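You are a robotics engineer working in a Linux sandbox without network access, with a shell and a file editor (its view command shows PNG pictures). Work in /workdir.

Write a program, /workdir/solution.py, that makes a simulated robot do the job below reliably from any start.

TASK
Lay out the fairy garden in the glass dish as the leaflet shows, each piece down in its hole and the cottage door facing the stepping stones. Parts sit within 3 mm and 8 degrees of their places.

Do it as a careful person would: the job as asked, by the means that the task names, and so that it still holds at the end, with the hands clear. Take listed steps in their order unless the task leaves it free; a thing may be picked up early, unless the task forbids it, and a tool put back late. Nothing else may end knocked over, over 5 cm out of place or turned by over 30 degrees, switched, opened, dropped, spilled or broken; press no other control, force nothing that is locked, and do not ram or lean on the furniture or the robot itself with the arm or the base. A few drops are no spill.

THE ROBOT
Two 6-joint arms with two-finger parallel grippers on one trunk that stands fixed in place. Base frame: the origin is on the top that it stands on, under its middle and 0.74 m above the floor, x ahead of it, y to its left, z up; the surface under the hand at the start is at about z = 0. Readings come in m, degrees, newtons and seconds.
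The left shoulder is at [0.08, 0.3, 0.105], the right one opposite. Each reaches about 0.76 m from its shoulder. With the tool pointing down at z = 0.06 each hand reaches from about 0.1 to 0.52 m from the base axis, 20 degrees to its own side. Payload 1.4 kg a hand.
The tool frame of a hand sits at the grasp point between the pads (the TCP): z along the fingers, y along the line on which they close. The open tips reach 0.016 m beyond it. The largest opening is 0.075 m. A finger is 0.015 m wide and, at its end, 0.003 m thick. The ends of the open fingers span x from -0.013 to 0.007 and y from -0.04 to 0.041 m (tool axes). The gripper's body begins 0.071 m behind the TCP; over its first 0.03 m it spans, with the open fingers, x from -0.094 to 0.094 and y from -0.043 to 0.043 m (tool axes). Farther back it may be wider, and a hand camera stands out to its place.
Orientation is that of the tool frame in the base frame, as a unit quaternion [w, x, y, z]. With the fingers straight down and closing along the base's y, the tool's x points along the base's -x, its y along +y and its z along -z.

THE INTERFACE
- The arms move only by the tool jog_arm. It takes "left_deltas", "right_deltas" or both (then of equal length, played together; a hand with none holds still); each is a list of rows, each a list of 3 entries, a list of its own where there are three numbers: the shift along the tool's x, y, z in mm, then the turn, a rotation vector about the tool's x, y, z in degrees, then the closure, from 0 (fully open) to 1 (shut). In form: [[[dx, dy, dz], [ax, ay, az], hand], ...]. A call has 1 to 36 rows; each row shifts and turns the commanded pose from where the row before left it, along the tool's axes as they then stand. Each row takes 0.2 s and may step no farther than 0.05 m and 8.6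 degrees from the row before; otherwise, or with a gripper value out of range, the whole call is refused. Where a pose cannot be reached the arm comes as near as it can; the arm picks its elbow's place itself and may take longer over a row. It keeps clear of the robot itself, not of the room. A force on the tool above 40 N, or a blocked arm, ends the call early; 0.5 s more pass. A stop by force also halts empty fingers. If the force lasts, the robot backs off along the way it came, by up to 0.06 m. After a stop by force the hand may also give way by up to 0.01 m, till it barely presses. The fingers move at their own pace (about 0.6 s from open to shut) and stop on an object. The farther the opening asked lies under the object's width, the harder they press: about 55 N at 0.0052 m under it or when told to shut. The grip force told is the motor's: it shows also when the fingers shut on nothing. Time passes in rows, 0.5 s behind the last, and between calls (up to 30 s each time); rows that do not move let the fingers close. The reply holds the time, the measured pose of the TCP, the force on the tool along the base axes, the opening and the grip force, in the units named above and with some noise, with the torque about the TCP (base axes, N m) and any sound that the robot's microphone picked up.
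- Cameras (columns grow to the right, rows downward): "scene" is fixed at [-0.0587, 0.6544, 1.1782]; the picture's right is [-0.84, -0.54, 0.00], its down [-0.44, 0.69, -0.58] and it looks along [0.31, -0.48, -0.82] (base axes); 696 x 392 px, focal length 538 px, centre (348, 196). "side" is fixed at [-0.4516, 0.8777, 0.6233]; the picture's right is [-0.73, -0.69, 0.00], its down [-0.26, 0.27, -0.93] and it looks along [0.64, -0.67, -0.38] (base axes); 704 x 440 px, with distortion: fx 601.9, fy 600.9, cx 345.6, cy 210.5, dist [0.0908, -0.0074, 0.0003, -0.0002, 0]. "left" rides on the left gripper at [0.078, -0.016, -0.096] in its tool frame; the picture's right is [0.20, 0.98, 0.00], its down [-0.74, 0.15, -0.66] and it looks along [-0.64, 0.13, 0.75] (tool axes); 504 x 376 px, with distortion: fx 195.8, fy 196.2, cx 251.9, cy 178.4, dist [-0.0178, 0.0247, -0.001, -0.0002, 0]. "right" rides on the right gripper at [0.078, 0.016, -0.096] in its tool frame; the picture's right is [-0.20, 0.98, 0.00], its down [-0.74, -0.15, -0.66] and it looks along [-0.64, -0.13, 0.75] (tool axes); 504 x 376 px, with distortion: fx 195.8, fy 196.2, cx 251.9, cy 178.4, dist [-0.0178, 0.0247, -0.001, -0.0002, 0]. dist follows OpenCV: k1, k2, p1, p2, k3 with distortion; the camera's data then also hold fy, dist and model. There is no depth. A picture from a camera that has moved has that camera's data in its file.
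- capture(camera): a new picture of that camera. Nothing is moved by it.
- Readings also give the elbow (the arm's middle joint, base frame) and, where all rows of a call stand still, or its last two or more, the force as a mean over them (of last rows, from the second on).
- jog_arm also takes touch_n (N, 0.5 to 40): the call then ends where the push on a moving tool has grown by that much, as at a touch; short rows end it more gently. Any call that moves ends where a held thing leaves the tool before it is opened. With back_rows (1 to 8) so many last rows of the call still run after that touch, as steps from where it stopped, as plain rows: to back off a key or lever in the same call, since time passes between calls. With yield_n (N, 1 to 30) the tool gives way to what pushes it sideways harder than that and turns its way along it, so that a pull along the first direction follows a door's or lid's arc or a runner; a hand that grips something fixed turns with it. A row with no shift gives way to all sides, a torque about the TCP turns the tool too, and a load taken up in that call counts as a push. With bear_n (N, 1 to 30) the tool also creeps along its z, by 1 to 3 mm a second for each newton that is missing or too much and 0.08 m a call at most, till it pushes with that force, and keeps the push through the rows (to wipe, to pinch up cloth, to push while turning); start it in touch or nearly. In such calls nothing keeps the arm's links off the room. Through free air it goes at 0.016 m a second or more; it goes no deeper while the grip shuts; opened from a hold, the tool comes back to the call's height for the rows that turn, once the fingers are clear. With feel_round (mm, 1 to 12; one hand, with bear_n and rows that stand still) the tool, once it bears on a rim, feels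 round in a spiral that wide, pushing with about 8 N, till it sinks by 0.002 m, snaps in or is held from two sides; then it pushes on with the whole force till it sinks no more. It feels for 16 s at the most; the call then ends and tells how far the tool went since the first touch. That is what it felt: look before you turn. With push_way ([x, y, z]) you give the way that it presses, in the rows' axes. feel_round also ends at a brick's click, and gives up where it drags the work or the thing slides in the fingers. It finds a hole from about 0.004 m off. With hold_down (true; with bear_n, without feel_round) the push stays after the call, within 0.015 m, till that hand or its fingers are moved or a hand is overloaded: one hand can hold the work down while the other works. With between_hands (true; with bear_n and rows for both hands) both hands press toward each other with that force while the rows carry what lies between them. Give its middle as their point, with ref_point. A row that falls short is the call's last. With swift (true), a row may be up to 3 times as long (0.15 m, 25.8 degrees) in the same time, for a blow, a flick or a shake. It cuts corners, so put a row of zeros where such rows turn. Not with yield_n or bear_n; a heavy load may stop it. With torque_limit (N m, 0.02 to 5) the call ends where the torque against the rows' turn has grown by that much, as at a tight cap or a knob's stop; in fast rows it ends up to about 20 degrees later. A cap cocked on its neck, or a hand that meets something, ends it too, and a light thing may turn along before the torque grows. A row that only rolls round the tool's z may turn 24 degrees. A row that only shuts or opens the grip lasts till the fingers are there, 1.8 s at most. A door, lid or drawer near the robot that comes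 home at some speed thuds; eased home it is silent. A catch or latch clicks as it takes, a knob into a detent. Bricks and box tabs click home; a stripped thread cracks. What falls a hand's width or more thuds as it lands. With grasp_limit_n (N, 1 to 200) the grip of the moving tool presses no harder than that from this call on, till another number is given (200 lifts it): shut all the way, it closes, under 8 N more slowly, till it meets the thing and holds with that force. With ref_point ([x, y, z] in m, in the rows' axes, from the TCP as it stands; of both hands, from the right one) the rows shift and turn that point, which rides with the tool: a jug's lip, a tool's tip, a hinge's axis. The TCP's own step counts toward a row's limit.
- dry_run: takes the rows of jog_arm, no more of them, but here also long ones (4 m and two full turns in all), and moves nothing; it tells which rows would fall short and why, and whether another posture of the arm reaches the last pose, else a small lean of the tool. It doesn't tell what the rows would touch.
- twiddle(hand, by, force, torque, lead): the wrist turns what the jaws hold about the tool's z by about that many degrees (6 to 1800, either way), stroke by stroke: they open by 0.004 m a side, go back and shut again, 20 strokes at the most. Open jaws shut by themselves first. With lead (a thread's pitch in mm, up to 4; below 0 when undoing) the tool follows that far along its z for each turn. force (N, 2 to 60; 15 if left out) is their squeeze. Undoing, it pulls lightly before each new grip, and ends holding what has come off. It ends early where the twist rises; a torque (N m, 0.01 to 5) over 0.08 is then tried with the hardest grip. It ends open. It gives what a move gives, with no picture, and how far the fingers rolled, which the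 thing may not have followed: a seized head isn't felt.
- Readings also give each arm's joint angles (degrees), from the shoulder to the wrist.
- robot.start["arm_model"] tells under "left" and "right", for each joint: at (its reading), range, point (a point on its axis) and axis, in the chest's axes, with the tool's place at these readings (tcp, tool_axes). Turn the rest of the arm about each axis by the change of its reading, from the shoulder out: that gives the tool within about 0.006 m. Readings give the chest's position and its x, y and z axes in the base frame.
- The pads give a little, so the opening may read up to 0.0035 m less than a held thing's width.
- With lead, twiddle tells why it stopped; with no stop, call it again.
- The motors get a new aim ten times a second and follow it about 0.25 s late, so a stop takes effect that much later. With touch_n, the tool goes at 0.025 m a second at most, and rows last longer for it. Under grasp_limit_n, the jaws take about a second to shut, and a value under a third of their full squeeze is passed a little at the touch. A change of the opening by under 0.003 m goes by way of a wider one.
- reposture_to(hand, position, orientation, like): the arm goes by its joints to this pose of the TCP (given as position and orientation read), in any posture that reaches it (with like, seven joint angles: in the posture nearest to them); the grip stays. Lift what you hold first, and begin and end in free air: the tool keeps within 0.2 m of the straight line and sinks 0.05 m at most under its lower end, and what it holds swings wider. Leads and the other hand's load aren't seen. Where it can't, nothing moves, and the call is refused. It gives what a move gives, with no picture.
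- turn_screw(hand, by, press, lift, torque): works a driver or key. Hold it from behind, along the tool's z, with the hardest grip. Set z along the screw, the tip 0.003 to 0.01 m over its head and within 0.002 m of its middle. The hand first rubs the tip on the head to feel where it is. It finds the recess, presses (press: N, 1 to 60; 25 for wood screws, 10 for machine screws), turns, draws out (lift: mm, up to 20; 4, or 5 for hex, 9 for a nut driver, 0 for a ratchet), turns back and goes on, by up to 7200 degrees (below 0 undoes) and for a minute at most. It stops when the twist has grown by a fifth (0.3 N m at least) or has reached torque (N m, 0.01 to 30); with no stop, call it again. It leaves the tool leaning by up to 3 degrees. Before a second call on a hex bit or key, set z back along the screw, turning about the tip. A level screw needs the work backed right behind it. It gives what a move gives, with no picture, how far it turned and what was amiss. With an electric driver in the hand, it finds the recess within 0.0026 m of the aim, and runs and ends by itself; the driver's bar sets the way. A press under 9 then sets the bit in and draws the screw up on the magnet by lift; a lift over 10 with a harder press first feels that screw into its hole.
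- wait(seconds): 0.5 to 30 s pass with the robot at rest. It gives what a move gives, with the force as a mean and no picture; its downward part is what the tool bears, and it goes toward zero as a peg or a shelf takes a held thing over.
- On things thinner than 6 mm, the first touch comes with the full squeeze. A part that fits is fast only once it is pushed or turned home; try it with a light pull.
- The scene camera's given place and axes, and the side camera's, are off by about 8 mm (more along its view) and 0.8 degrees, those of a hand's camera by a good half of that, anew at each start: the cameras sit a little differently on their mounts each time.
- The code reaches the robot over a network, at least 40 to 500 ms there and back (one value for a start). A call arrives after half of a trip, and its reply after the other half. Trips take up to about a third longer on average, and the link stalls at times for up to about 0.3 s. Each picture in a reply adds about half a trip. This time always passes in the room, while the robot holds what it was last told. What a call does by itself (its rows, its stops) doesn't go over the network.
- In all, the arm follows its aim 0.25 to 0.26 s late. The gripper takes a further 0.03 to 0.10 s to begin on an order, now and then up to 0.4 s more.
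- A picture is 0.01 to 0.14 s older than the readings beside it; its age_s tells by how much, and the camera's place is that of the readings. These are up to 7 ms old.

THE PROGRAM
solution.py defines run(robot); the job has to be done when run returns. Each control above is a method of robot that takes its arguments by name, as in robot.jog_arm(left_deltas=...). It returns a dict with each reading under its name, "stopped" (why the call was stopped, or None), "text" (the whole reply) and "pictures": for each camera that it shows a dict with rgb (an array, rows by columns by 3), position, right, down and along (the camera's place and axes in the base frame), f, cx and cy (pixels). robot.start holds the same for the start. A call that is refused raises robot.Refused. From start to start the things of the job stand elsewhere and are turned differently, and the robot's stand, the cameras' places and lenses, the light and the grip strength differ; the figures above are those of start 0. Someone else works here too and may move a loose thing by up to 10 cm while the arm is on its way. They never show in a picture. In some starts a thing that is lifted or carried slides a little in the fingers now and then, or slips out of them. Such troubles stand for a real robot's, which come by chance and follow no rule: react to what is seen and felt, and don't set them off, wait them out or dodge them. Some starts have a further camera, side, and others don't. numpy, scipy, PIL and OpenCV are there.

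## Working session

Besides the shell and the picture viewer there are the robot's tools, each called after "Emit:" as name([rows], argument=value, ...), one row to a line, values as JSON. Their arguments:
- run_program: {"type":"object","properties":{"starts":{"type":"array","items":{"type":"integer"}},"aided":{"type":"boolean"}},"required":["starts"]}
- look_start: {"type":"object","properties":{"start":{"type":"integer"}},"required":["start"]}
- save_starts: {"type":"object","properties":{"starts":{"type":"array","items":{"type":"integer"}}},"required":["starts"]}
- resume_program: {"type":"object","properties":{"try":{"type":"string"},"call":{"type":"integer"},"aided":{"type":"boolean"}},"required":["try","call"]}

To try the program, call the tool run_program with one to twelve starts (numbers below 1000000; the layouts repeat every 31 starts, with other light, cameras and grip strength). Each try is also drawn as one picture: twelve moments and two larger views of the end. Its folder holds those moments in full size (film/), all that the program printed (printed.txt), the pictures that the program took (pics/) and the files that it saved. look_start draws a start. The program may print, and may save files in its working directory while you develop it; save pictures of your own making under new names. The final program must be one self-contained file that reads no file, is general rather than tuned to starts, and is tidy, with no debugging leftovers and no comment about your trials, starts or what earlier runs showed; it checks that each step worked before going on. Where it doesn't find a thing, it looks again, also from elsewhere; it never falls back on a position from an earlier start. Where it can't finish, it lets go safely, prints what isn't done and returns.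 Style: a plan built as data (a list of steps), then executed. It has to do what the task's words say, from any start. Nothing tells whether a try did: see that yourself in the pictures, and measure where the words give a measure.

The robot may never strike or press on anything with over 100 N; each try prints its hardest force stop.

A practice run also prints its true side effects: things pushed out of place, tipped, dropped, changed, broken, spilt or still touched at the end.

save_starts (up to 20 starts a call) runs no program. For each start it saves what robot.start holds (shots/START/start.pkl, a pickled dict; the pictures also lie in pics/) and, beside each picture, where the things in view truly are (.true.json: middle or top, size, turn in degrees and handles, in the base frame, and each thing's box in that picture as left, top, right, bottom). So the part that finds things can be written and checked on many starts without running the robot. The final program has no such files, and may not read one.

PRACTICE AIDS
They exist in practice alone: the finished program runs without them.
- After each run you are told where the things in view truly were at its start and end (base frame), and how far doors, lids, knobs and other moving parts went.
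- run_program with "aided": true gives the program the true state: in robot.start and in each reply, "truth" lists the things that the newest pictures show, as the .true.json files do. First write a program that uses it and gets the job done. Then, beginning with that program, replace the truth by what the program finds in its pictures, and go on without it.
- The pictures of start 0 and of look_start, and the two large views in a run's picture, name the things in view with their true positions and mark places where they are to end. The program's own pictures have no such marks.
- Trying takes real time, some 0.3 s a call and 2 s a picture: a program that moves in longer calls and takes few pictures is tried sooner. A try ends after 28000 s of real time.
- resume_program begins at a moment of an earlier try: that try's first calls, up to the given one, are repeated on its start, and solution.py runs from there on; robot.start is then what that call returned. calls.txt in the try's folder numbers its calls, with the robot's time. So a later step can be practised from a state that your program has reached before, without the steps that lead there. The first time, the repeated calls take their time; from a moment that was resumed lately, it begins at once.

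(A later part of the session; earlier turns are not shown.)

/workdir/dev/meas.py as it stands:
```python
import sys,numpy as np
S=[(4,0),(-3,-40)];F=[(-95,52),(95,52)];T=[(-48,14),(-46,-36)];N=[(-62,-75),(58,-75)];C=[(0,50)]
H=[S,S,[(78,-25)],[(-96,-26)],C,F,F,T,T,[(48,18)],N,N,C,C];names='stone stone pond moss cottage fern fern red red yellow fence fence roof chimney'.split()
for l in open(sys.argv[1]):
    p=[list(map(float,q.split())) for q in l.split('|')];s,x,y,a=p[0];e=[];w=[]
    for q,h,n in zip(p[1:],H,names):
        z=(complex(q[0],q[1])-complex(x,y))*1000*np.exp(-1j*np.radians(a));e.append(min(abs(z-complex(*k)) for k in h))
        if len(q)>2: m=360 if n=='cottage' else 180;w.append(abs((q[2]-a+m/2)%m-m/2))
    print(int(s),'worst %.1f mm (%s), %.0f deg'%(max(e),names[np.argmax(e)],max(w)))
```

View /workdir/runs/051_start2037/film.png

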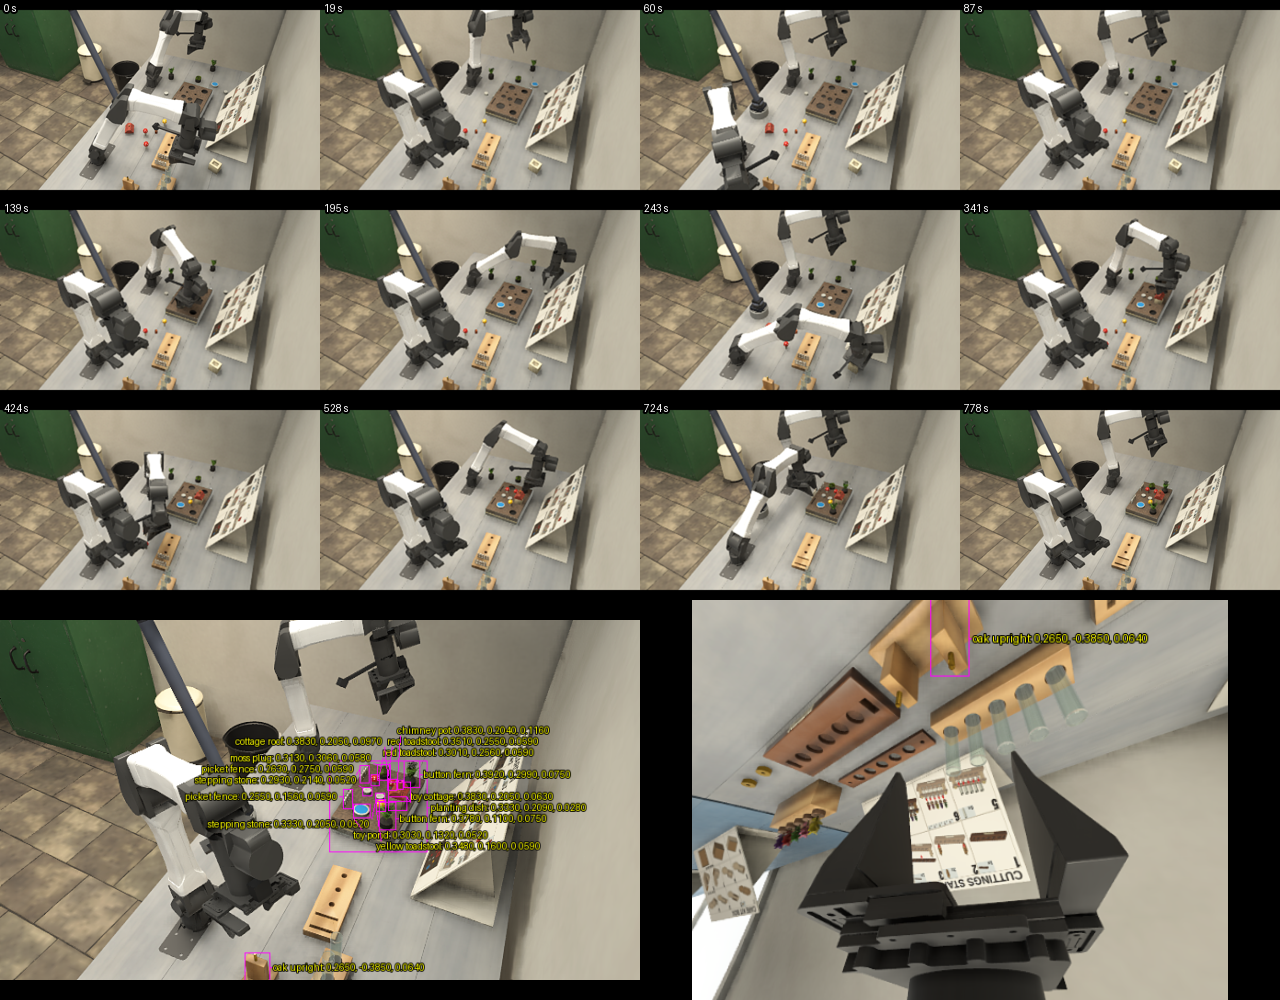

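Emit:
run_program(starts=[2039,2040,2041,2042,2043,2044,2045,2046,2047,2048,2049,2050])

```text
start 2039: the program ran to its end; ended at 752 s after 509 calls; force stops 0; side effects: none; picture: runs/052_start2039/film.png
truly, at the start (base frame, m): planting dish middle [0.315, 0.477, 0.028], turned -179.0 degrees; stepping stone middle [0.194, 0.805, 0.008], turned -99.0 degrees; stepping stone middle [0.344, 0.797, 0.008], turned -11.0 degrees; toy pond middle [0.091, 0.582, 0.008], turned -114.0 degrees; moss plug middle [0.327, 0.637, 0.018], turned 83.0 degrees; toy cottage middle [0.145, 0.127, 0.021], turned -102.0 degrees; button fern middle [0.213, 0.626, 0.041], turned -56.0 degrees; button fern middle [0.406, 0.658, 0.041], turned 38.0 degrees; red toadstool middle [0.257, 0.169, 0.023], turned -117.0 degrees; red toadstool middle [0.252, 0.012, 0.023], turned -21.0 degrees; yellow toadstool middle [0.136, 0.213, 0.023], turned -36.0 degrees; picket fence middle [0.369, 0.022, 0.03], turned -10.0 degrees; picket fence middle [0.363, -0.012, 0.03], turned -10.0 degrees; cottage roof middle [0.482, 0.104, 0.021], turned 19.0 degrees; chimney pot middle [0.324, 0.28, 0.01], turned -93.0 degrees; oak upright middle [0.265, -0.255, 0.064], turned -90.0 degrees
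truly, at the end (base frame, m): planting dish middle [0.315, 0.477, 0.028], turned -179.0 degrees; stepping stone middle [0.317, 0.517, 0.052], turned 50.0 degrees; stepping stone middle [0.311, 0.478, 0.052], turned -31.0 degrees; toy pond middle [0.236, 0.5, 0.052], turned -145.0 degrees; moss plug middle [0.41, 0.506, 0.058], turned 62.0 degrees; toy cottage middle [0.317, 0.427, 0.063], turned -179.0 degrees; button fern middle [0.222, 0.422, 0.075], turned -6.0 degrees; button fern middle [0.411, 0.427, 0.075], turned 47.0 degrees; red toadstool middle [0.36, 0.515, 0.059], turned 20.0 degrees; red toadstool middle [0.363, 0.464, 0.059], turned 60.0 degrees; yellow toadstool middle [0.268, 0.459, 0.059], turned 124.0 degrees; picket fence middle [0.374, 0.553, 0.059], turned -178.0 degrees; picket fence middle [0.254, 0.551, 0.059], turned 2.0 degrees; cottage roof middle [0.317, 0.427, 0.097], turned -179.0 degrees; chimney pot middle [0.317, 0.427, 0.116], turned -59.0 degrees; oak upright middle [0.265, -0.255, 0.064], turned -90.0 degrees

start 2040: the program ran to its end; ended at 805 s after 576 calls; force stops 0; side effects: none; picture: runs/052_start2040/film.png
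truly, at the start (base frame, m): planting dish middle [0.338, -0.003, 0.028], turned -96.0 degrees; stepping stone middle [0.165, 0.03, 0.008], turned 75.0 degrees; stepping stone middle [0.34, 0.177, 0.008], turned 101.0 degrees; toy pond middle [0.141, 0.22, 0.008], turned 174.0 degrees; moss plug middle [0.527, 0.3, 0.018], turned 79.0 degrees; toy cottage middle [0.197, -0.261, 0.021], turned -39.0 degrees; button fern middle [0.235, 0.187, 0.041], turned -61.0 degrees; button fern middle [0.345, 0.335, 0.041], turned -8.0 degrees; red toadstool middle [0.268, -0.434, 0.023], turned 70.0 degrees; red toadstool middle [0.287, -0.384, 0.023], turned -123.0 degrees; yellow toadstool middle [0.314, -0.237, 0.023], turned -94.0 degrees; picket fence middle [0.395, -0.337, 0.03], turned -9.0 degrees; picket fence middle [0.39, -0.371, 0.03], turned -9.0 degrees; cottage roof middle [0.521, -0.348, 0.021], turned 34.0 degrees; chimney pot middle [0.138, -0.033, 0.01], turned -119.0 degrees; ornament holder middle [0.403, -0.287, 0.01], turned -99.0 degrees
truly, at the end (base frame, m): planting dish middle [0.338, -0.003, 0.028], turned -96.0 degrees; stepping stone middle [0.338, -0.007, 0.052], turned 176.0 degrees; stepping stone middle [0.298, 0.004, 0.052], turned 2.0 degrees; toy pond middle [0.305, -0.078, 0.052], turned -150.0 degrees; moss plug middle [0.322, 0.094, 0.058], turned 139.0 degrees; toy cottage middle [0.387, -0.009, 0.063], turned -96.0 degrees; button fern middle [0.379, -0.102, 0.075], turned 64.0 degrees; button fern middle [0.4, 0.085, 0.075], turned -17.0 degrees; red toadstool middle [0.357, 0.043, 0.059], turned 28.0 degrees; red toadstool middle [0.307, 0.047, 0.059], turned -12.0 degrees; yellow toadstool middle [0.351, -0.052, 0.059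], turned -179.0 degrees; picket fence middle [0.27, 0.066, 0.059], turned 84.0 degrees; picket fence middle [0.258, -0.052, 0.059], turned 84.0 degrees; cottage roof middle [0.386, -0.009, 0.097], turned 84.0 degrees; chimney pot middle [0.387, -0.01, 0.116], turned -86.0 degrees; glass tube middle [0.395, -0.497, 0.066], turned -90.0 degrees
Setback: the cottage is not where it was.
Looking for the cottage.
Setback: the left hand stopped short (out of reach).

start 2041: the program ran to its end; ended at 1172 s after 702 calls; force stops 0; side effects: none; picture: runs/052_start2041/film.png
truly, at the start (base frame, m): planting dish middle [0.287, 0.09, 0.028], turned 90.0 degrees; stepping stone middle [0.46, 0.342, 0.008], turned -101.0 degrees; stepping stone middle [0.323, 0.398, 0.008], turned -160.0 degrees; toy pond middle [0.232, 0.346, 0.008], turned 105.0 degrees; moss plug middle [0.434, 0.272, 0.018], turned -175.0 degrees; toy cottage middle [0.18, -0.348, 0.021], turned -21.0 degrees; button fern middle [0.304, 0.506, 0.041], turned -45.0 degrees; button fern middle [0.114, 0.474, 0.041], turned -145.0 degrees; red toadstool middle [0.432, 0.11, 0.023], turned 44.0 degrees; red toadstool middle [0.05, -0.086, 0.023], turned -79.0 degrees; yellow toadstool middle [0.271, -0.109, 0.023], turned 103.0 degrees; picket fence middle [0.435, -0.222, 0.03], turned 6.0 degrees; picket fence middle [0.439, -0.257, 0.03], turned 6.0 degrees; cottage roof middle [0.562, -0.3, 0.021], turned -5.0 degrees; chimney pot middle [0.33, -0.178, 0.01], turned 66.0 degrees; glass tube middle [0.395, -0.397, 0.066], turned -90.0 degrees
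truly, at the end (base frame, m): planting dish middle [0.287, 0.09, 0.028], turned 90.0 degrees; stepping stone middle [0.327, 0.086, 0.052], turned 156.0 degrees; stepping stone middle [0.287, 0.094, 0.052], turned 132.0 degrees; toy pond middle [0.312, 0.167, 0.052], turned 40.0 degrees; moss plug middle [0.312, -0.006, 0.058], turned 163.0 degrees; toy cottage middle [0.238, 0.09, 0.063], turned 89.0 degrees; button fern middle [0.236, 0.185, 0.075], turned -53.0 degrees; button fern middle [0.234, -0.005, 0.075], turned 76.0 degrees; red toadstool middle [0.323, 0.044, 0.059], turned 70.0 degrees; red toadstool middle [0.273, 0.042, 0.059], turned -111.0 degrees; yellow toadstool middle [0.269, 0.138, 0.059], turned -16.0 degrees; picket fence middle [0.362, 0.148, 0.059], turned 90.0 degrees; picket fence middle [0.362, 0.028, 0.059], turned 90.0 degrees; cottage roof middle [0.238, 0.091, 0.097], turned -91.0 degrees; chimney pot middle [0.238, 0.091, 0.116], turned 107.0 degrees; oak upright middle [0.265, -0.485, 0.064], turned -90.0 degrees
Setback: the cottage is not where it was.
Looking for the cottage.

start 2042: the program ran to its end; ended at 836 s after 618 calls; force stops 0; side effects: none; picture: runs/052_start2042/film.png
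truly, at the start (base frame, m): planting dish middle [0.26, -0.056, 0.028], turned -179.0 degrees; stepping stone middle [0.301, 0.091, 0.008], turned 45.0 degrees; stepping stone middle [0.233, 0.201, 0.008], turned -23.0 degrees; toy pond middle [0.438, 0.04, 0.008], turned -13.0 degrees; moss plug middle [0.276, 0.148, 0.018], turned -95.0 degrees; toy cottage middle [0.14, -0.369, 0.021], turned -57.0 degrees; button fern middle [0.375, 0.249, 0.041], turned -151.0 degrees; button fern middle [0.263, 0.273, 0.041], turned -19.0 degrees; red toadstool middle [0.587, -0.353, 0.023], turned 68.0 degrees; red toadstool middle [0.348, -0.213, 0.023], turned 34.0 degrees; yellow toadstool middle [0.24, -0.243, 0.023], turned 52.0 degrees; picket fence middle [0.431, -0.345, 0.03], turned -1.0 degrees; picket fence middle [0.431, -0.38, 0.03], turned -1.0 degrees; cottage roof middle [0.329, -0.299, 0.021], turned 75.0 degrees; chimney pot middle [0.203, -0.302, 0.01], turned 135.0 degrees; ornament holder middle [0.432, -0.295, 0.01], turned -91.0 degrees
truly, at the end (base frame, m): planting dish middle [0.26, -0.056, 0.028], turned -179.0 degrees; stepping stone middle [0.256, -0.056, 0.052], turned -136.0 degrees; stepping stone middle [0.262, -0.016, 0.052], turned -6.0 degrees; toy pond middle [0.181, -0.033, 0.052], turned -81.0 degrees; moss plug middle [0.355, -0.029, 0.058], turned -84.0 degrees; toy cottage middle [0.262, -0.106, 0.063], turned -179.0 degrees; button fern middle [0.166, -0.111, 0.075], turned 27.0 degrees; button fern middle [0.355, -0.106, 0.075], turned -80.0 degrees; red toadstool middle [0.308, -0.07, 0.059], turned 112.0 degrees; red toadstool middle [0.306, -0.02, 0.059], turned 155.0 degrees; yellow toadstool middle [0.212, -0.075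, 0.059], turned -160.0 degrees; picket fence middle [0.32, 0.019, 0.059], turned -179.0 degrees; picket fence middle [0.201, 0.017, 0.059], turned -179.0 degrees; cottage roof middle [0.262, -0.105, 0.097], turned -179.0 degrees; chimney pot middle [0.262, -0.105, 0.116], turned -154.0 degrees; glass tube middle [0.395, -0.497, 0.066], turned -90.0 degrees
Setback: the roof is not where it was.
Looking for the roof.

start 2043: the program ran to its end; ended at 775 s after 599 calls; force stops 0; side effects: none; picture: runs/052_start2043/film.png
truly, at the start (base frame, m): planting dish middle [0.291, 0.084, 0.028], turned -89.0 degrees; stepping stone middle [0.338, 0.332, 0.008], turned 171.0 degrees; stepping stone middle [0.406, 0.282, 0.008], turned 50.0 degrees; toy pond middle [0.476, 0.501, 0.008], turned 71.0 degrees; moss plug middle [0.14, 0.15, 0.018], turned -73.0 degrees; toy cottage middle [0.447, 0.078, 0.021], turned 70.0 degrees; button fern middle [0.338, 0.274, 0.041], turned -75.0 degrees; button fern middle [0.445, 0.384, 0.041], turned 128.0 degrees; red toadstool middle [0.282, -0.358, 0.023], turned -159.0 degrees; red toadstool middle [0.291, -0.231, 0.023], turned -94.0 degrees; yellow toadstool middle [0.479, -0.221, 0.023], turned -66.0 degrees; picket fence middle [0.392, -0.224, 0.03], turned 3.0 degrees; picket fence middle [0.394, -0.258, 0.03], turned 3.0 degrees; cottage roof middle [0.173, -0.238, 0.021], turned 102.0 degrees; chimney pot middle [0.054, -0.094, 0.01], turned 0.0 degrees; glass tube middle [0.395, -0.397, 0.066], turned -90.0 degrees
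truly, at the end (base frame, m): planting dish middle [0.291, 0.084, 0.028], turned -89.0 degrees; stepping stone middle [0.251, 0.086, 0.052], turned 75.0 degrees; stepping stone middle [0.291, 0.079, 0.052], turned 12.0 degrees; toy pond middle [0.267, 0.005, 0.052], turned -118.0 degrees; moss plug middle [0.264, 0.179, 0.058], turned 140.0 degrees; toy cottage middle [0.342, 0.085, 0.063], turned -89.0 degrees; button fern middle [0.344, -0.01, 0.075], turned 134.0 degrees; button fern middle [0.342, 0.179, 0.075], turned 107.0 degrees; red toadstool middle [0.255, 0.129, 0.059], turned -19.0 degrees; red toadstool middle [0.305, 0.132, 0.059], turned 24.0 degrees; yellow toadstool middle [0.311, 0.036, 0.059], turned -50.0 degrees; picket fence middle [0.216, 0.144, 0.059], turned 91.0 degrees; picket fence middle [0.217, 0.024, 0.059], turned 91.0 degrees; cottage roof middle [0.342, 0.086, 0.097], turned -89.0 degrees; chimney pot middle [0.343, 0.086, 0.116], turned -131.0 degrees; oak upright middle [0.265, -0.485, 0.064], turned -90.0 degrees
Setback: the chimney is not where it was.
Looking for the chimney.

start 2044: the program ran to its end; ended at 683 s after 516 calls; force stops 0; side effects: none; picture: runs/052_start2044/film.png
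truly, at the start (base frame, m): planting dish middle [0.287, 0.109, 0.028], turned -91.0 degrees; stepping stone middle [0.369, 0.494, 0.008], turned -177.0 degrees; stepping stone middle [0.152, 0.397, 0.008], turned -3.0 degrees; toy pond middle [0.134, 0.459, 0.008], turned -20.0 degrees; moss plug middle [0.403, 0.316, 0.018], turned -1.0 degrees; toy cottage middle [0.355, -0.073, 0.021], turned -105.0 degrees; button fern middle [0.3, 0.374, 0.041], turned 164.0 degrees; button fern middle [0.406, 0.415, 0.041], turned -131.0 degrees; red toadstool middle [0.416, 0.096, 0.023], turned -96.0 degrees; red toadstool middle [0.225, -0.345, 0.023], turned -45.0 degrees; yellow toadstool middle [0.11, -0.005, 0.023], turned -130.0 degrees; picket fence middle [0.387, -0.28, 0.03], turned 8.0 degrees; picket fence middle [0.392, -0.315, 0.03], turned 8.0 degrees; cottage roof middle [0.283, -0.163, 0.021], turned 22.0 degrees; chimney pot middle [0.146, 0.119, 0.01], turned 142.0 degrees; glass tube middle [0.395, -0.397, 0.066], turned -90.0 degrees
truly, at the end (base frame, m): planting dish middle [0.287, 0.109, 0.028], turned -91.0 degrees; stepping stone middle [0.246, 0.112, 0.052], turned 77.0 degrees; stepping stone middle [0.286, 0.105, 0.052], turned -140.0 degrees; toy pond middle [0.259, 0.031, 0.052], turned -155.0 degrees; moss plug middle [0.263, 0.204, 0.058], turned 81.0 degrees; toy cottage middle [0.337, 0.107, 0.063], turned -91.0 degrees; button fern middle [0.336, 0.011, 0.075], turned 97.0 degrees; button fern middle [0.341, 0.203, 0.075], turned -170.0 degrees; red toadstool middle [0.302, 0.156, 0.059], turned -79.0 degrees; red toadstool middle [0.252, 0.155, 0.059], turned 118.0 degrees; yellow toadstool middle [0.304, 0.061, 0.059], turned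 164.0 degrees; picket fence middle [0.214, 0.172, 0.059], turned 88.0 degrees; picket fence middle [0.211, 0.053, 0.059], turned 89.0 degrees; cottage roof middle [0.337, 0.106, 0.097], turned 89.0 degrees; chimney pot middle [0.338, 0.106, 0.116], turned -92.0 degrees; oak upright middle [0.265, -0.485, 0.064], turned -90.0 degrees

start 2045: the program ran to its end; ended at 812 s after 628 calls; force stops 0; side effects: none; picture: runs/052_start2045/film.png
truly, at the start (base frame, m): planting dish middle [0.34, -0.016, 0.028], turned -85.0 degrees; stepping stone middle [0.43, 0.16, 0.008], turned -147.0 degrees; stepping stone middle [0.173, 0.027, 0.008], turned 121.0 degrees; toy pond middle [0.406, 0.381, 0.008], turned 173.0 degrees; moss plug middle [0.428, 0.278, 0.018], turned 57.0 degrees; toy cottage middle [0.594, -0.376, 0.021], turned -173.0 degrees; button fern middle [0.118, 0.173, 0.041], turned 17.0 degrees; button fern middle [0.16, 0.345, 0.041], turned 45.0 degrees; red toadstool middle [0.22, -0.385, 0.023], turned -127.0 degrees; red toadstool middle [0.354, -0.183, 0.01], turned 131.0 degrees; yellow toadstool middle [0.554, -0.279, 0.023], turned -98.0 degrees; picket fence middle [0.42, -0.325, 0.03], turned 2.0 degrees; picket fence middle [0.421, -0.36, 0.03], turned 2.0 degrees; cottage roof middle [0.185, -0.07, 0.021], turned 138.0 degrees; chimney pot middle [0.229, -0.234, 0.01], turned 140.0 degrees; ornament holder middle [0.419, -0.275, 0.01], turned -88.0 degrees
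truly, at the end (base frame, m): planting dish middle [0.34, -0.016, 0.028], turned -85.0 degrees; stepping stone middle [0.299, -0.016, 0.052], turned 126.0 degrees; stepping stone middle [0.339, -0.019, 0.052], turned 118.0 degrees; toy pond middle [0.321, -0.095, 0.052], turned 31.0 degrees; moss plug middle [0.306, 0.078, 0.058], turned -15.0 degrees; toy cottage middle [0.39, -0.012, 0.063], turned -85.0 degrees; button fern middle [0.399, -0.106, 0.075], turned 23.0 degrees; button fern middle [0.383, 0.083, 0.075], turned 25.0 degrees; red toadstool middle [0.3, 0.027, 0.059], turned 2.0 degrees; red toadstool middle [0.35, 0.034, 0.059], turned -24.0 degrees; yellow toadstool middle [0.362, -0.061, 0.059], turned -68.0 degrees; picket fence middle [0.26, 0.041, 0.059], turned -85.0 degrees; picket fence middle [0.269, -0.08, 0.059], turned 95.0 degrees; cottage roof middle [0.39, -0.012, 0.097], turned 95.0 degrees; chimney pot middle [0.389, -0.013, 0.116], turned -173.0 degrees; glass tube middle [0.395, -0.497, 0.066], turned -90.0 degrees
Setback: the cottage stands otherwise than it seemed.

start 2046: the program ran to its end; ended at 754 s after 530 calls; force stops 0; side effects: none; picture: runs/052_start2046/film.png
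truly, at the start (base frame, m): planting dish middle [0.33, -0.023, 0.028], turned -88.0 degrees; stepping stone middle [0.407, 0.24, 0.008], turned 30.0 degrees; stepping stone middle [0.522, 0.336, 0.008], turned 137.0 degrees; toy pond middle [0.418, 0.305, 0.008], turned -144.0 degrees; moss plug middle [0.123, 0.01, 0.018], turned -117.0 degrees; toy cottage middle [0.19, -0.247, 0.021], turned 176.0 degrees; button fern middle [0.314, 0.309, 0.041], turned 78.0 degrees; button fern middle [0.204, 0.201, 0.041], turned -16.0 degrees; red toadstool middle [0.186, -0.37, 0.023], turned -41.0 degrees; red toadstool middle [0.463, -0.17, 0.023], turned 135.0 degrees; yellow toadstool middle [0.463, 0.039, 0.023], turned -160.0 degrees; picket fence middle [0.404, -0.351, 0.03], turned 0.0 degrees; picket fence middle [0.404, -0.386, 0.03], turned 0.0 degrees; cottage roof middle [0.27, -0.246, 0.021], turned 93.0 degrees; chimney pot middle [0.513, -0.253, 0.01], turned -15.0 degrees; ornament holder middle [0.405, -0.301, 0.01], turned -90.0 degrees
truly, at the end (base frame, m): planting dish middle [0.33, -0.023, 0.028], turned -88.0 degrees; stepping stone middle [0.331, -0.027, 0.052], turned -159.0 degrees; stepping stone middle [0.289, -0.022, 0.052], turned 122.0 degrees; toy pond middle [0.309, -0.102, 0.052], turned -24.0 degrees; moss plug middle [0.3, 0.072, 0.058], turned -128.0 degrees; toy cottage middle [0.379, -0.02, 0.063], turned -88.0 degrees; button fern middle [0.379, 0.073, 0.075], turned 57.0 degrees; button fern middle [0.386, -0.116, 0.075], turned -53.0 degrees; red toadstool middle [0.292, 0.022, 0.059], turned 119.0 degrees; red toadstool middle [0.343, 0.026, 0.059], turned 175.0 degrees; yellow toadstool middle [0.35, -0.07, 0.059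], turned -111.0 degrees; picket fence middle [0.253, 0.036, 0.059], turned 92.0 degrees; picket fence middle [0.258, -0.084, 0.059], turned 92.0 degrees; cottage roof middle [0.379, -0.02, 0.097], turned 92.0 degrees; chimney pot middle [0.379, -0.02, 0.116], turned -21.0 degrees; glass tube middle [0.395, -0.497, 0.066], turned -90.0 degrees

start 2047: the program ran to its end; ended at 951 s after 587 calls; force stops 0; side effects: none; picture: runs/052_start2047/film.png
truly, at the start (base frame, m): planting dish middle [0.131, 0.536, 0.028], turned 171.0 degrees; stepping stone middle [0.299, 0.845, 0.008], turned 161.0 degrees; stepping stone middle [0.244, 0.795, 0.008], turned 65.0 degrees; toy pond middle [0.341, 0.72, 0.008], turned 174.0 degrees; moss plug middle [0.365, 0.879, 0.018], turned 84.0 degrees; toy cottage middle [0.275, 0.382, 0.021], turned 149.0 degrees; button fern middle [0.333, 0.644, 0.041], turned 117.0 degrees; button fern middle [0.198, 0.702, 0.041], turned -78.0 degrees; red toadstool middle [0.124, 0.193, 0.023], turned -50.0 degrees; red toadstool middle [0.373, 0.134, 0.023], turned -71.0 degrees; yellow toadstool middle [0.219, 0.15, 0.021], turned 5.0 degrees; picket fence middle [0.245, 0.089, 0.03], turned -17.0 degrees; picket fence middle [0.235, 0.056, 0.03], turned -17.0 degrees; cottage roof middle [0.34, 0.298, 0.021], turned -173.0 degrees; chimney pot middle [0.161, -0.027, 0.01], turned 26.0 degrees; glass tube middle [0.345, -0.223, 0.066], turned -90.0 degrees
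truly, at the end (base frame, m): planting dish middle [0.131, 0.536, 0.028], turned 171.0 degrees; stepping stone middle [0.14, 0.575, 0.052], turned 166.0 degrees; stepping stone middle [0.127, 0.537, 0.052], turned 125.0 degrees; toy pond middle [0.057, 0.573, 0.052], turned 26.0 degrees; moss plug middle [0.23, 0.547, 0.058], turned 81.0 degrees; toy cottage middle [0.123, 0.487, 0.063], turned 171.0 degrees; button fern middle [0.217, 0.47, 0.075], turned -147.0 degrees; button fern middle [0.028, 0.5, 0.075], turned -118.0 degrees; red toadstool middle [0.182, 0.564, 0.059], turned 24.0 degrees; red toadstool middle [0.176, 0.515, 0.059], turned -16.0 degrees; yellow toadstool middle [0.081, 0.525, 0.059], turned 136.0 degrees; picket fence middle [0.085, 0.618, 0.059], turned -9.0 degrees; picket fence middle [0.204, 0.6, 0.059], turned 171.0 degrees; cottage roof middle [0.123, 0.486, 0.097], turned -9.0 degrees; chimney pot middle [0.124, 0.486, 0.116], turned -137.0 degrees; stand base middle [0.235, -0.42, 0.012], turned -90.0 degrees
Setback: the moss can't be set down the way it is held.
Setback: the moss can't be set down the way it is held.

start 2048: the program ran to its end; ended at 705 s after 537 calls; force stops 0; side effects: none; picture: runs/052_start2048/film.png
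truly, at the start (base frame, m): planting dish middle [0.275, -0.015, 0.028], turned -83.0 degrees; stepping stone middle [0.559, 0.302, 0.008], turned -120.0 degrees; stepping stone middle [0.435, -0.044, 0.008], turned 176.0 degrees; toy pond middle [0.359, 0.191, 0.008], turned 169.0 degrees; moss plug middle [0.259, 0.303, 0.018], turned 130.0 degrees; toy cottage middle [0.193, -0.45, 0.021], turned 100.0 degrees; button fern middle [0.286, 0.369, 0.041], turned 177.0 degrees; button fern middle [0.411, 0.296, 0.041], turned 151.0 degrees; red toadstool middle [0.574, -0.326, 0.023], turned -133.0 degrees; red toadstool middle [0.468, -0.458, 0.023], turned -177.0 degrees; yellow toadstool middle [0.217, -0.314, 0.023], turned -165.0 degrees; picket fence middle [0.405, -0.33, 0.03], turned 0.0 degrees; picket fence middle [0.405, -0.365, 0.03], turned 0.0 degrees; cottage roof middle [0.079, -0.091, 0.021], turned 100.0 degrees; chimney pot middle [0.282, -0.304, 0.01], turned 131.0 degrees; ornament holder middle [0.405, -0.28, 0.01], turned -90.0 degrees
truly, at the end (base frame, m): planting dish middle [0.275, -0.015, 0.028], turned -83.0 degrees; stepping stone middle [0.235, -0.017, 0.052], turned -164.0 degrees; stepping stone middle [0.275, -0.019, 0.052], turned 128.0 degrees; toy pond middle [0.261, -0.095, 0.052], turned -125.0 degrees; moss plug middle [0.237, 0.077, 0.058], turned 42.0 degrees; toy cottage middle [0.325, -0.009, 0.063], turned -83.0 degrees; button fern middle [0.315, 0.086, 0.075], turned 138.0 degrees; button fern middle [0.339, -0.102, 0.075], turned 97.0 degrees; red toadstool middle [0.284, 0.035, 0.059], turned 138.0 degrees; red toadstool middle [0.234, 0.026, 0.059], turned -77.0 degrees; yellow toadstool middle [0.299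, -0.061, 0.059], turned 131.0 degrees; picket fence middle [0.194, 0.037, 0.059], turned 97.0 degrees; picket fence middle [0.209, -0.082, 0.059], turned 97.0 degrees; cottage roof middle [0.325, -0.01, 0.097], turned 97.0 degrees; chimney pot middle [0.325, -0.01, 0.116], turned 174.0 degrees; glass tube middle [0.395, -0.497, 0.066], turned -90.0 degrees

start 2049: the program ran to its end; ended at 777 s after 531 calls; force stops 0; side effects: none; picture: runs/052_start2049/film.png
truly, at the start (base frame, m): planting dish middle [0.281, -0.006, 0.028], turned -83.0 degrees; stepping stone middle [0.433, 0.028, 0.008], turned 109.0 degrees; stepping stone middle [0.497, 0.37, 0.008], turned 116.0 degrees; toy pond middle [0.454, 0.275, 0.008], turned -31.0 degrees; moss plug middle [0.155, 0.318, 0.018], turned -53.0 degrees; toy cottage middle [0.298, -0.304, 0.021], turned 180.0 degrees; button fern middle [0.347, 0.222, 0.041], turned -125.0 degrees; button fern middle [0.253, 0.394, 0.041], turned -24.0 degrees; red toadstool middle [0.452, -0.063, 0.023], turned 110.0 degrees; red toadstool middle [0.268, -0.24, 0.023], turned 176.0 degrees; yellow toadstool middle [0.47, -0.409, 0.023], turned -132.0 degrees; picket fence middle [0.405, -0.33, 0.03], turned 0.0 degrees; picket fence middle [0.405, -0.365, 0.03], turned 0.0 degrees; cottage roof middle [0.2, -0.421, 0.021], turned 89.0 degrees; chimney pot middle [0.304, -0.192, 0.01], turned 34.0 degrees; ornament holder middle [0.405, -0.28, 0.01], turned -90.0 degrees
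truly, at the end (base frame, m): planting dish middle [0.281, -0.006, 0.028], turned -83.0 degrees; stepping stone middle [0.281, -0.01, 0.052], turned -22.0 degrees; stepping stone middle [0.24, -0.008, 0.052], turned 21.0 degrees; toy pond middle [0.265, -0.086, 0.052], turned -47.0 degrees; moss plug middle [0.244, 0.087, 0.058], turned 64.0 degrees; toy cottage middle [0.331, 0.0, 0.063], turned -84.0 degrees; button fern middle [0.343, -0.094, 0.075], turned -158.0 degrees; button fern middle [0.321, 0.094, 0.075], turned -55.0 degrees; red toadstool middle [0.289, 0.043, 0.059], turned -18.0 degrees; red toadstool middle [0.24, 0.035, 0.059], turned -127.0 degrees; yellow toadstool middle [0.305, -0.051, 0.059], turned 90.0 degrees; picket fence middle [0.199, 0.047, 0.059], turned 97.0 degrees; picket fence middle [0.213, -0.072, 0.059], turned 97.0 degrees; cottage roof middle [0.33, 0.0, 0.097], turned 96.0 degrees; chimney pot middle [0.331, 0.0, 0.116], turned 69.0 degrees; glass tube middle [0.395, -0.497, 0.066], turned -90.0 degrees

start 2050: the program ran to its end; ended at 984 s after 647 calls; force stops 0; side effects: none; picture: runs/052_start2050/film.png
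truly, at the start (base frame, m): planting dish middle [0.32, 0.141, 0.028], turned -87.0 degrees; stepping stone middle [0.46, 0.136, 0.008], turned -126.0 degrees; stepping stone middle [0.16, 0.093, 0.008], turned -14.0 degrees; toy pond middle [0.307, 0.447, 0.008], turned 130.0 degrees; moss plug middle [0.144, 0.385, 0.018], turned -44.0 degrees; toy cottage middle [0.128, 0.197, 0.021], turned 118.0 degrees; button fern middle [0.419, 0.341, 0.041], turned -2.0 degrees; button fern middle [0.496, 0.563, 0.041], turned 145.0 degrees; red toadstool middle [0.538, -0.189, 0.023], turned 166.0 degrees; red toadstool middle [0.278, -0.204, 0.023], turned 55.0 degrees; yellow toadstool middle [0.23, -0.253, 0.023], turned 167.0 degrees; picket fence middle [0.376, -0.223, 0.03], turned 1.0 degrees; picket fence middle [0.376, -0.258, 0.03], turned 1.0 degrees; cottage roof middle [0.226, -0.131, 0.021], turned -9.0 degrees; ornament holder middle [0.375, -0.173, 0.01], turned -89.0 degrees; glass tube middle [0.395, -0.347, 0.066], turned -90.0 degrees
truly, at the end (base frame, m): planting dish middle [0.32, 0.141, 0.028], turned -87.0 degrees; stepping stone middle [0.28, 0.141, 0.052], turned -70.0 degrees; stepping stone middle [0.321, 0.137, 0.052], turned 33.0 degrees; toy pond middle [0.3, 0.061, 0.052], turned 49.0 degrees; toy cottage middle [0.371, 0.143, 0.063], turned -87.0 degrees; button fern middle [0.378, 0.049, 0.075], turned -51.0 degrees; button fern middle [0.367, 0.238, 0.075], turned -22.0 degrees; red toadstool middle [0.331, 0.189, 0.059], turned 60.0 degrees; red toadstool middle [0.282, 0.184, 0.059], turned 139.0 degrees; yellow toadstool middle [0.341, 0.094, 0.059], turned -133.0 degrees; picket fence middle [0.241, 0.197, 0.059], turned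 93.0 degrees; picket fence middle [0.249, 0.078, 0.059], turned 93.0 degrees; cottage roof middle [0.37, 0.142, 0.097], turned 93.0 degrees; chimney pot middle [0.37, 0.142, 0.116], turned 105.0 degrees; oak upright middle [0.265, -0.435, 0.064], turned -90.0 degrees; oak upright middle [0.265, -0.505, 0.064], turned -90.0 degrees
Setback: the pond is not where it was.
Looking for the pond.
```

```bash
cd /workdir; cat > tmp/end052.txt <<'E'
2039 .315 .477 -179|.317 .517|.311 .478|.236 .5|.41 .506|.317 .427 -179|.222 .422|.411 .427|.36 .515|.363 .464|.268 .459|.374 .553 -178|.254 .551 2|.317 .427 -179|.317 .427
2040 .338 -.003 -96|.338 -.007|.298 .004|.305 -.078|.322 .094|.387 -.009 -96|.379 -.102|.4 .085|.357 .043|.307 .047|.351 -.052|.27 .066 84|.258 -.052 84|.386 -.009 84|.387 -.01
2041 .287 .09 90|.327 .086|.287 .094|.312 .167|.312 -.006|.238 .09 89|.236 .185|.234 -.005|.323 .044|.273 .042|.269 .138|.362 .148 90|.362 .028 90|.238 .091 -91|.238 .091
2042 .26 -.056 -179|.256 -.056|.262 -.016|.181 -.033|.355 -.029|.262 -.106 -179|.166 -.111|.355 -.106|.308 -.07|.306 -.02|.212 -.075|.32 .019 -179|.201 .017 -179|.262 -.105 -179|.262 -.105
2043 .291 .084 -89|.251 .086|.291 .079|.267 .005|.264 .179|.342 .085 -89|.344 -.01|.342 .179|.255 .129|.305 .132|.311 .036|.216 .144 91|.217 .024 91|.342 .086 -89|.343 .086
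2044 .287 .109 -91|.246 .112|.286 .105|.259 .031|.263 .204|.337 .107 -91|.336 .011|.341 .203|.302 .156|.252 .155|.304 .061|.214 .172 88|.211 .053 89|.337 .106 89|.338 .106
2045 .34 -.016 -85|.299 -.016|.339 -.019|.321 -.095|.306 .078|.39 -.012 -85|.399 -.106|.383 .083|.3 .027|.35 .034|.362 -.061|.26 .041 -85|.269 -.08 95|.39 -.012 95|.389 -.013
2046 .33 -.023 -88|.331 -.027|.289 -.022|.309 -.102|.3 .072|.379 -.02 -88|.379 .073|.386 -.116|.292 .022|.343 .026|.35 -.07|.253 .036 92|.258 -.084 92|.379 -.02 92|.379 -.02
2047 .131 .536 171|.14 .575|.127 .537|.057 .573|.23 .547|.123 .487 171|.217 .47|.028 .5|.182 .564|.176 .515|.081 .525|.085 .618 -9|.204 .6 171|.123 .486 -9|.124 .486
2048 .275 -.015 -83|.235 -.017|.275 -.019|.261 -.095|.237 .077|.325 -.009 -83|.315 .086|.339 -.102|.284 .035|.234 .026|.299 -.061|.194 .037 97|.209 -.082 97|.325 -.01 97|.325 -.01
2049 .281 -.006 -83|.281 -.01|.24 -.008|.265 -.086|.244 .087|.331 0 -84|.343 -.094|.321 .094|.289 .043|.24 .035|.305 -.051|.199 .047 97|.213 -.072 97|.33 0 96|.331 0
2050 .32 .141 -87|.28 .141|.321 .137|.3 .061|nan nan|.371 .143 -87|.378 .049|.367 .238|.331 .189|.282 .184|.341 .094|.241 .197 93|.249 .078 93|.37 .142 93|.37 .142
E
sed -i 's/max(e),names\[np.argmax(e)\]/np.nanmax(e),names[np.nanargmax(e)]/' dev/meas.py; python dev/meas.py tmp/end052.txt; sed -n '70,76p' runs/052_start2050/calls.txt | cut -c1-200; tail -22 runs/052_start2050/calls.txt | cut -c1-100; ls runs/052_start2050/pics | tail -12; ls runs/052_start2050/film; grep -il "thud\|left the\|slipp\|fell" runs/05[12]_*/calls.txt
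```

```text
2039 worst 1.7 mm (fern), 1 deg
2040 worst 1.9 mm (chimney), 0 deg
2041 worst 1.4 mm (roof), 1 deg
2042 worst 1.5 mm (roof), 0 deg
2043 worst 2.3 mm (chimney), 0 deg
2044 worst 2.5 mm (fern), 1 deg
2045 worst 1.8 mm (fence), 0 deg
2046 worst 1.6 mm (cottage), 0 deg
2047 worst 1.2 mm (fence), 0 deg
2048 worst 1.4 mm (fence), 0 deg
2049 worst 1.2 mm (fern), 1 deg
2050 worst 2.2 mm (fence), 0 deg
70 134.2 s jog_arm
71 134.5 s capture
72 135.0 s dry_run
73 138.0 s jog_arm
74 138.2 s capture
75 138.7 s dry_run
76 141.4 s jog_arm
626 941.5 s jog_arm
627 941.8 s capture
628 942.8 s dry_run
629 946.8 s jog_arm
630 947.0 s capture
631 948.1 s dry_run
632 953.4 s jog_arm
633 953.7 s dry_run
634 957.1 s jog_arm
635 957.4 s capture
636 958.1 s dry_run
637 961.5 s jog_arm
638 961.7 s dry_run
639 966.5 s jog_arm
640 966.7 s capture
641 967.5 s dry_run
642 972.2 s jog_arm
643 972.5 s dry_run
644 977.9 s jog_arm
645 978.1 s capture
646 978.8 s dry_run
647 984.1 s jog_arm
676_right.json
676_right.png
679_right.json
679_right.png
682_right.json
682_right.png
688_left.json
688_left.png
693_right.json
693_right.png
698_left.json
698_left.png
00_0s.png
01_33s.png
02_69s.png
03_129s.png
04_178s.png
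05_251s.png
06_311s.png
07_429s.png
08_594s.png
09_734s.png
10_859s.png
11_984s.png
```

```bash
cd /workdir; python - <<'E'
import cv2,numpy as np
d='runs/052_start2050/pics/'
im=[cv2.imread(d+n+'.png')[::-1,::-1] for n in ('676_right','679_right','682_right','688_left','693_right','698_left')]
cv2.imwrite('tmp/end2050.png',np.vstack([np.hstack(im[:3]),np.hstack(im[3:])]))
E
```

```text
(no output)
```

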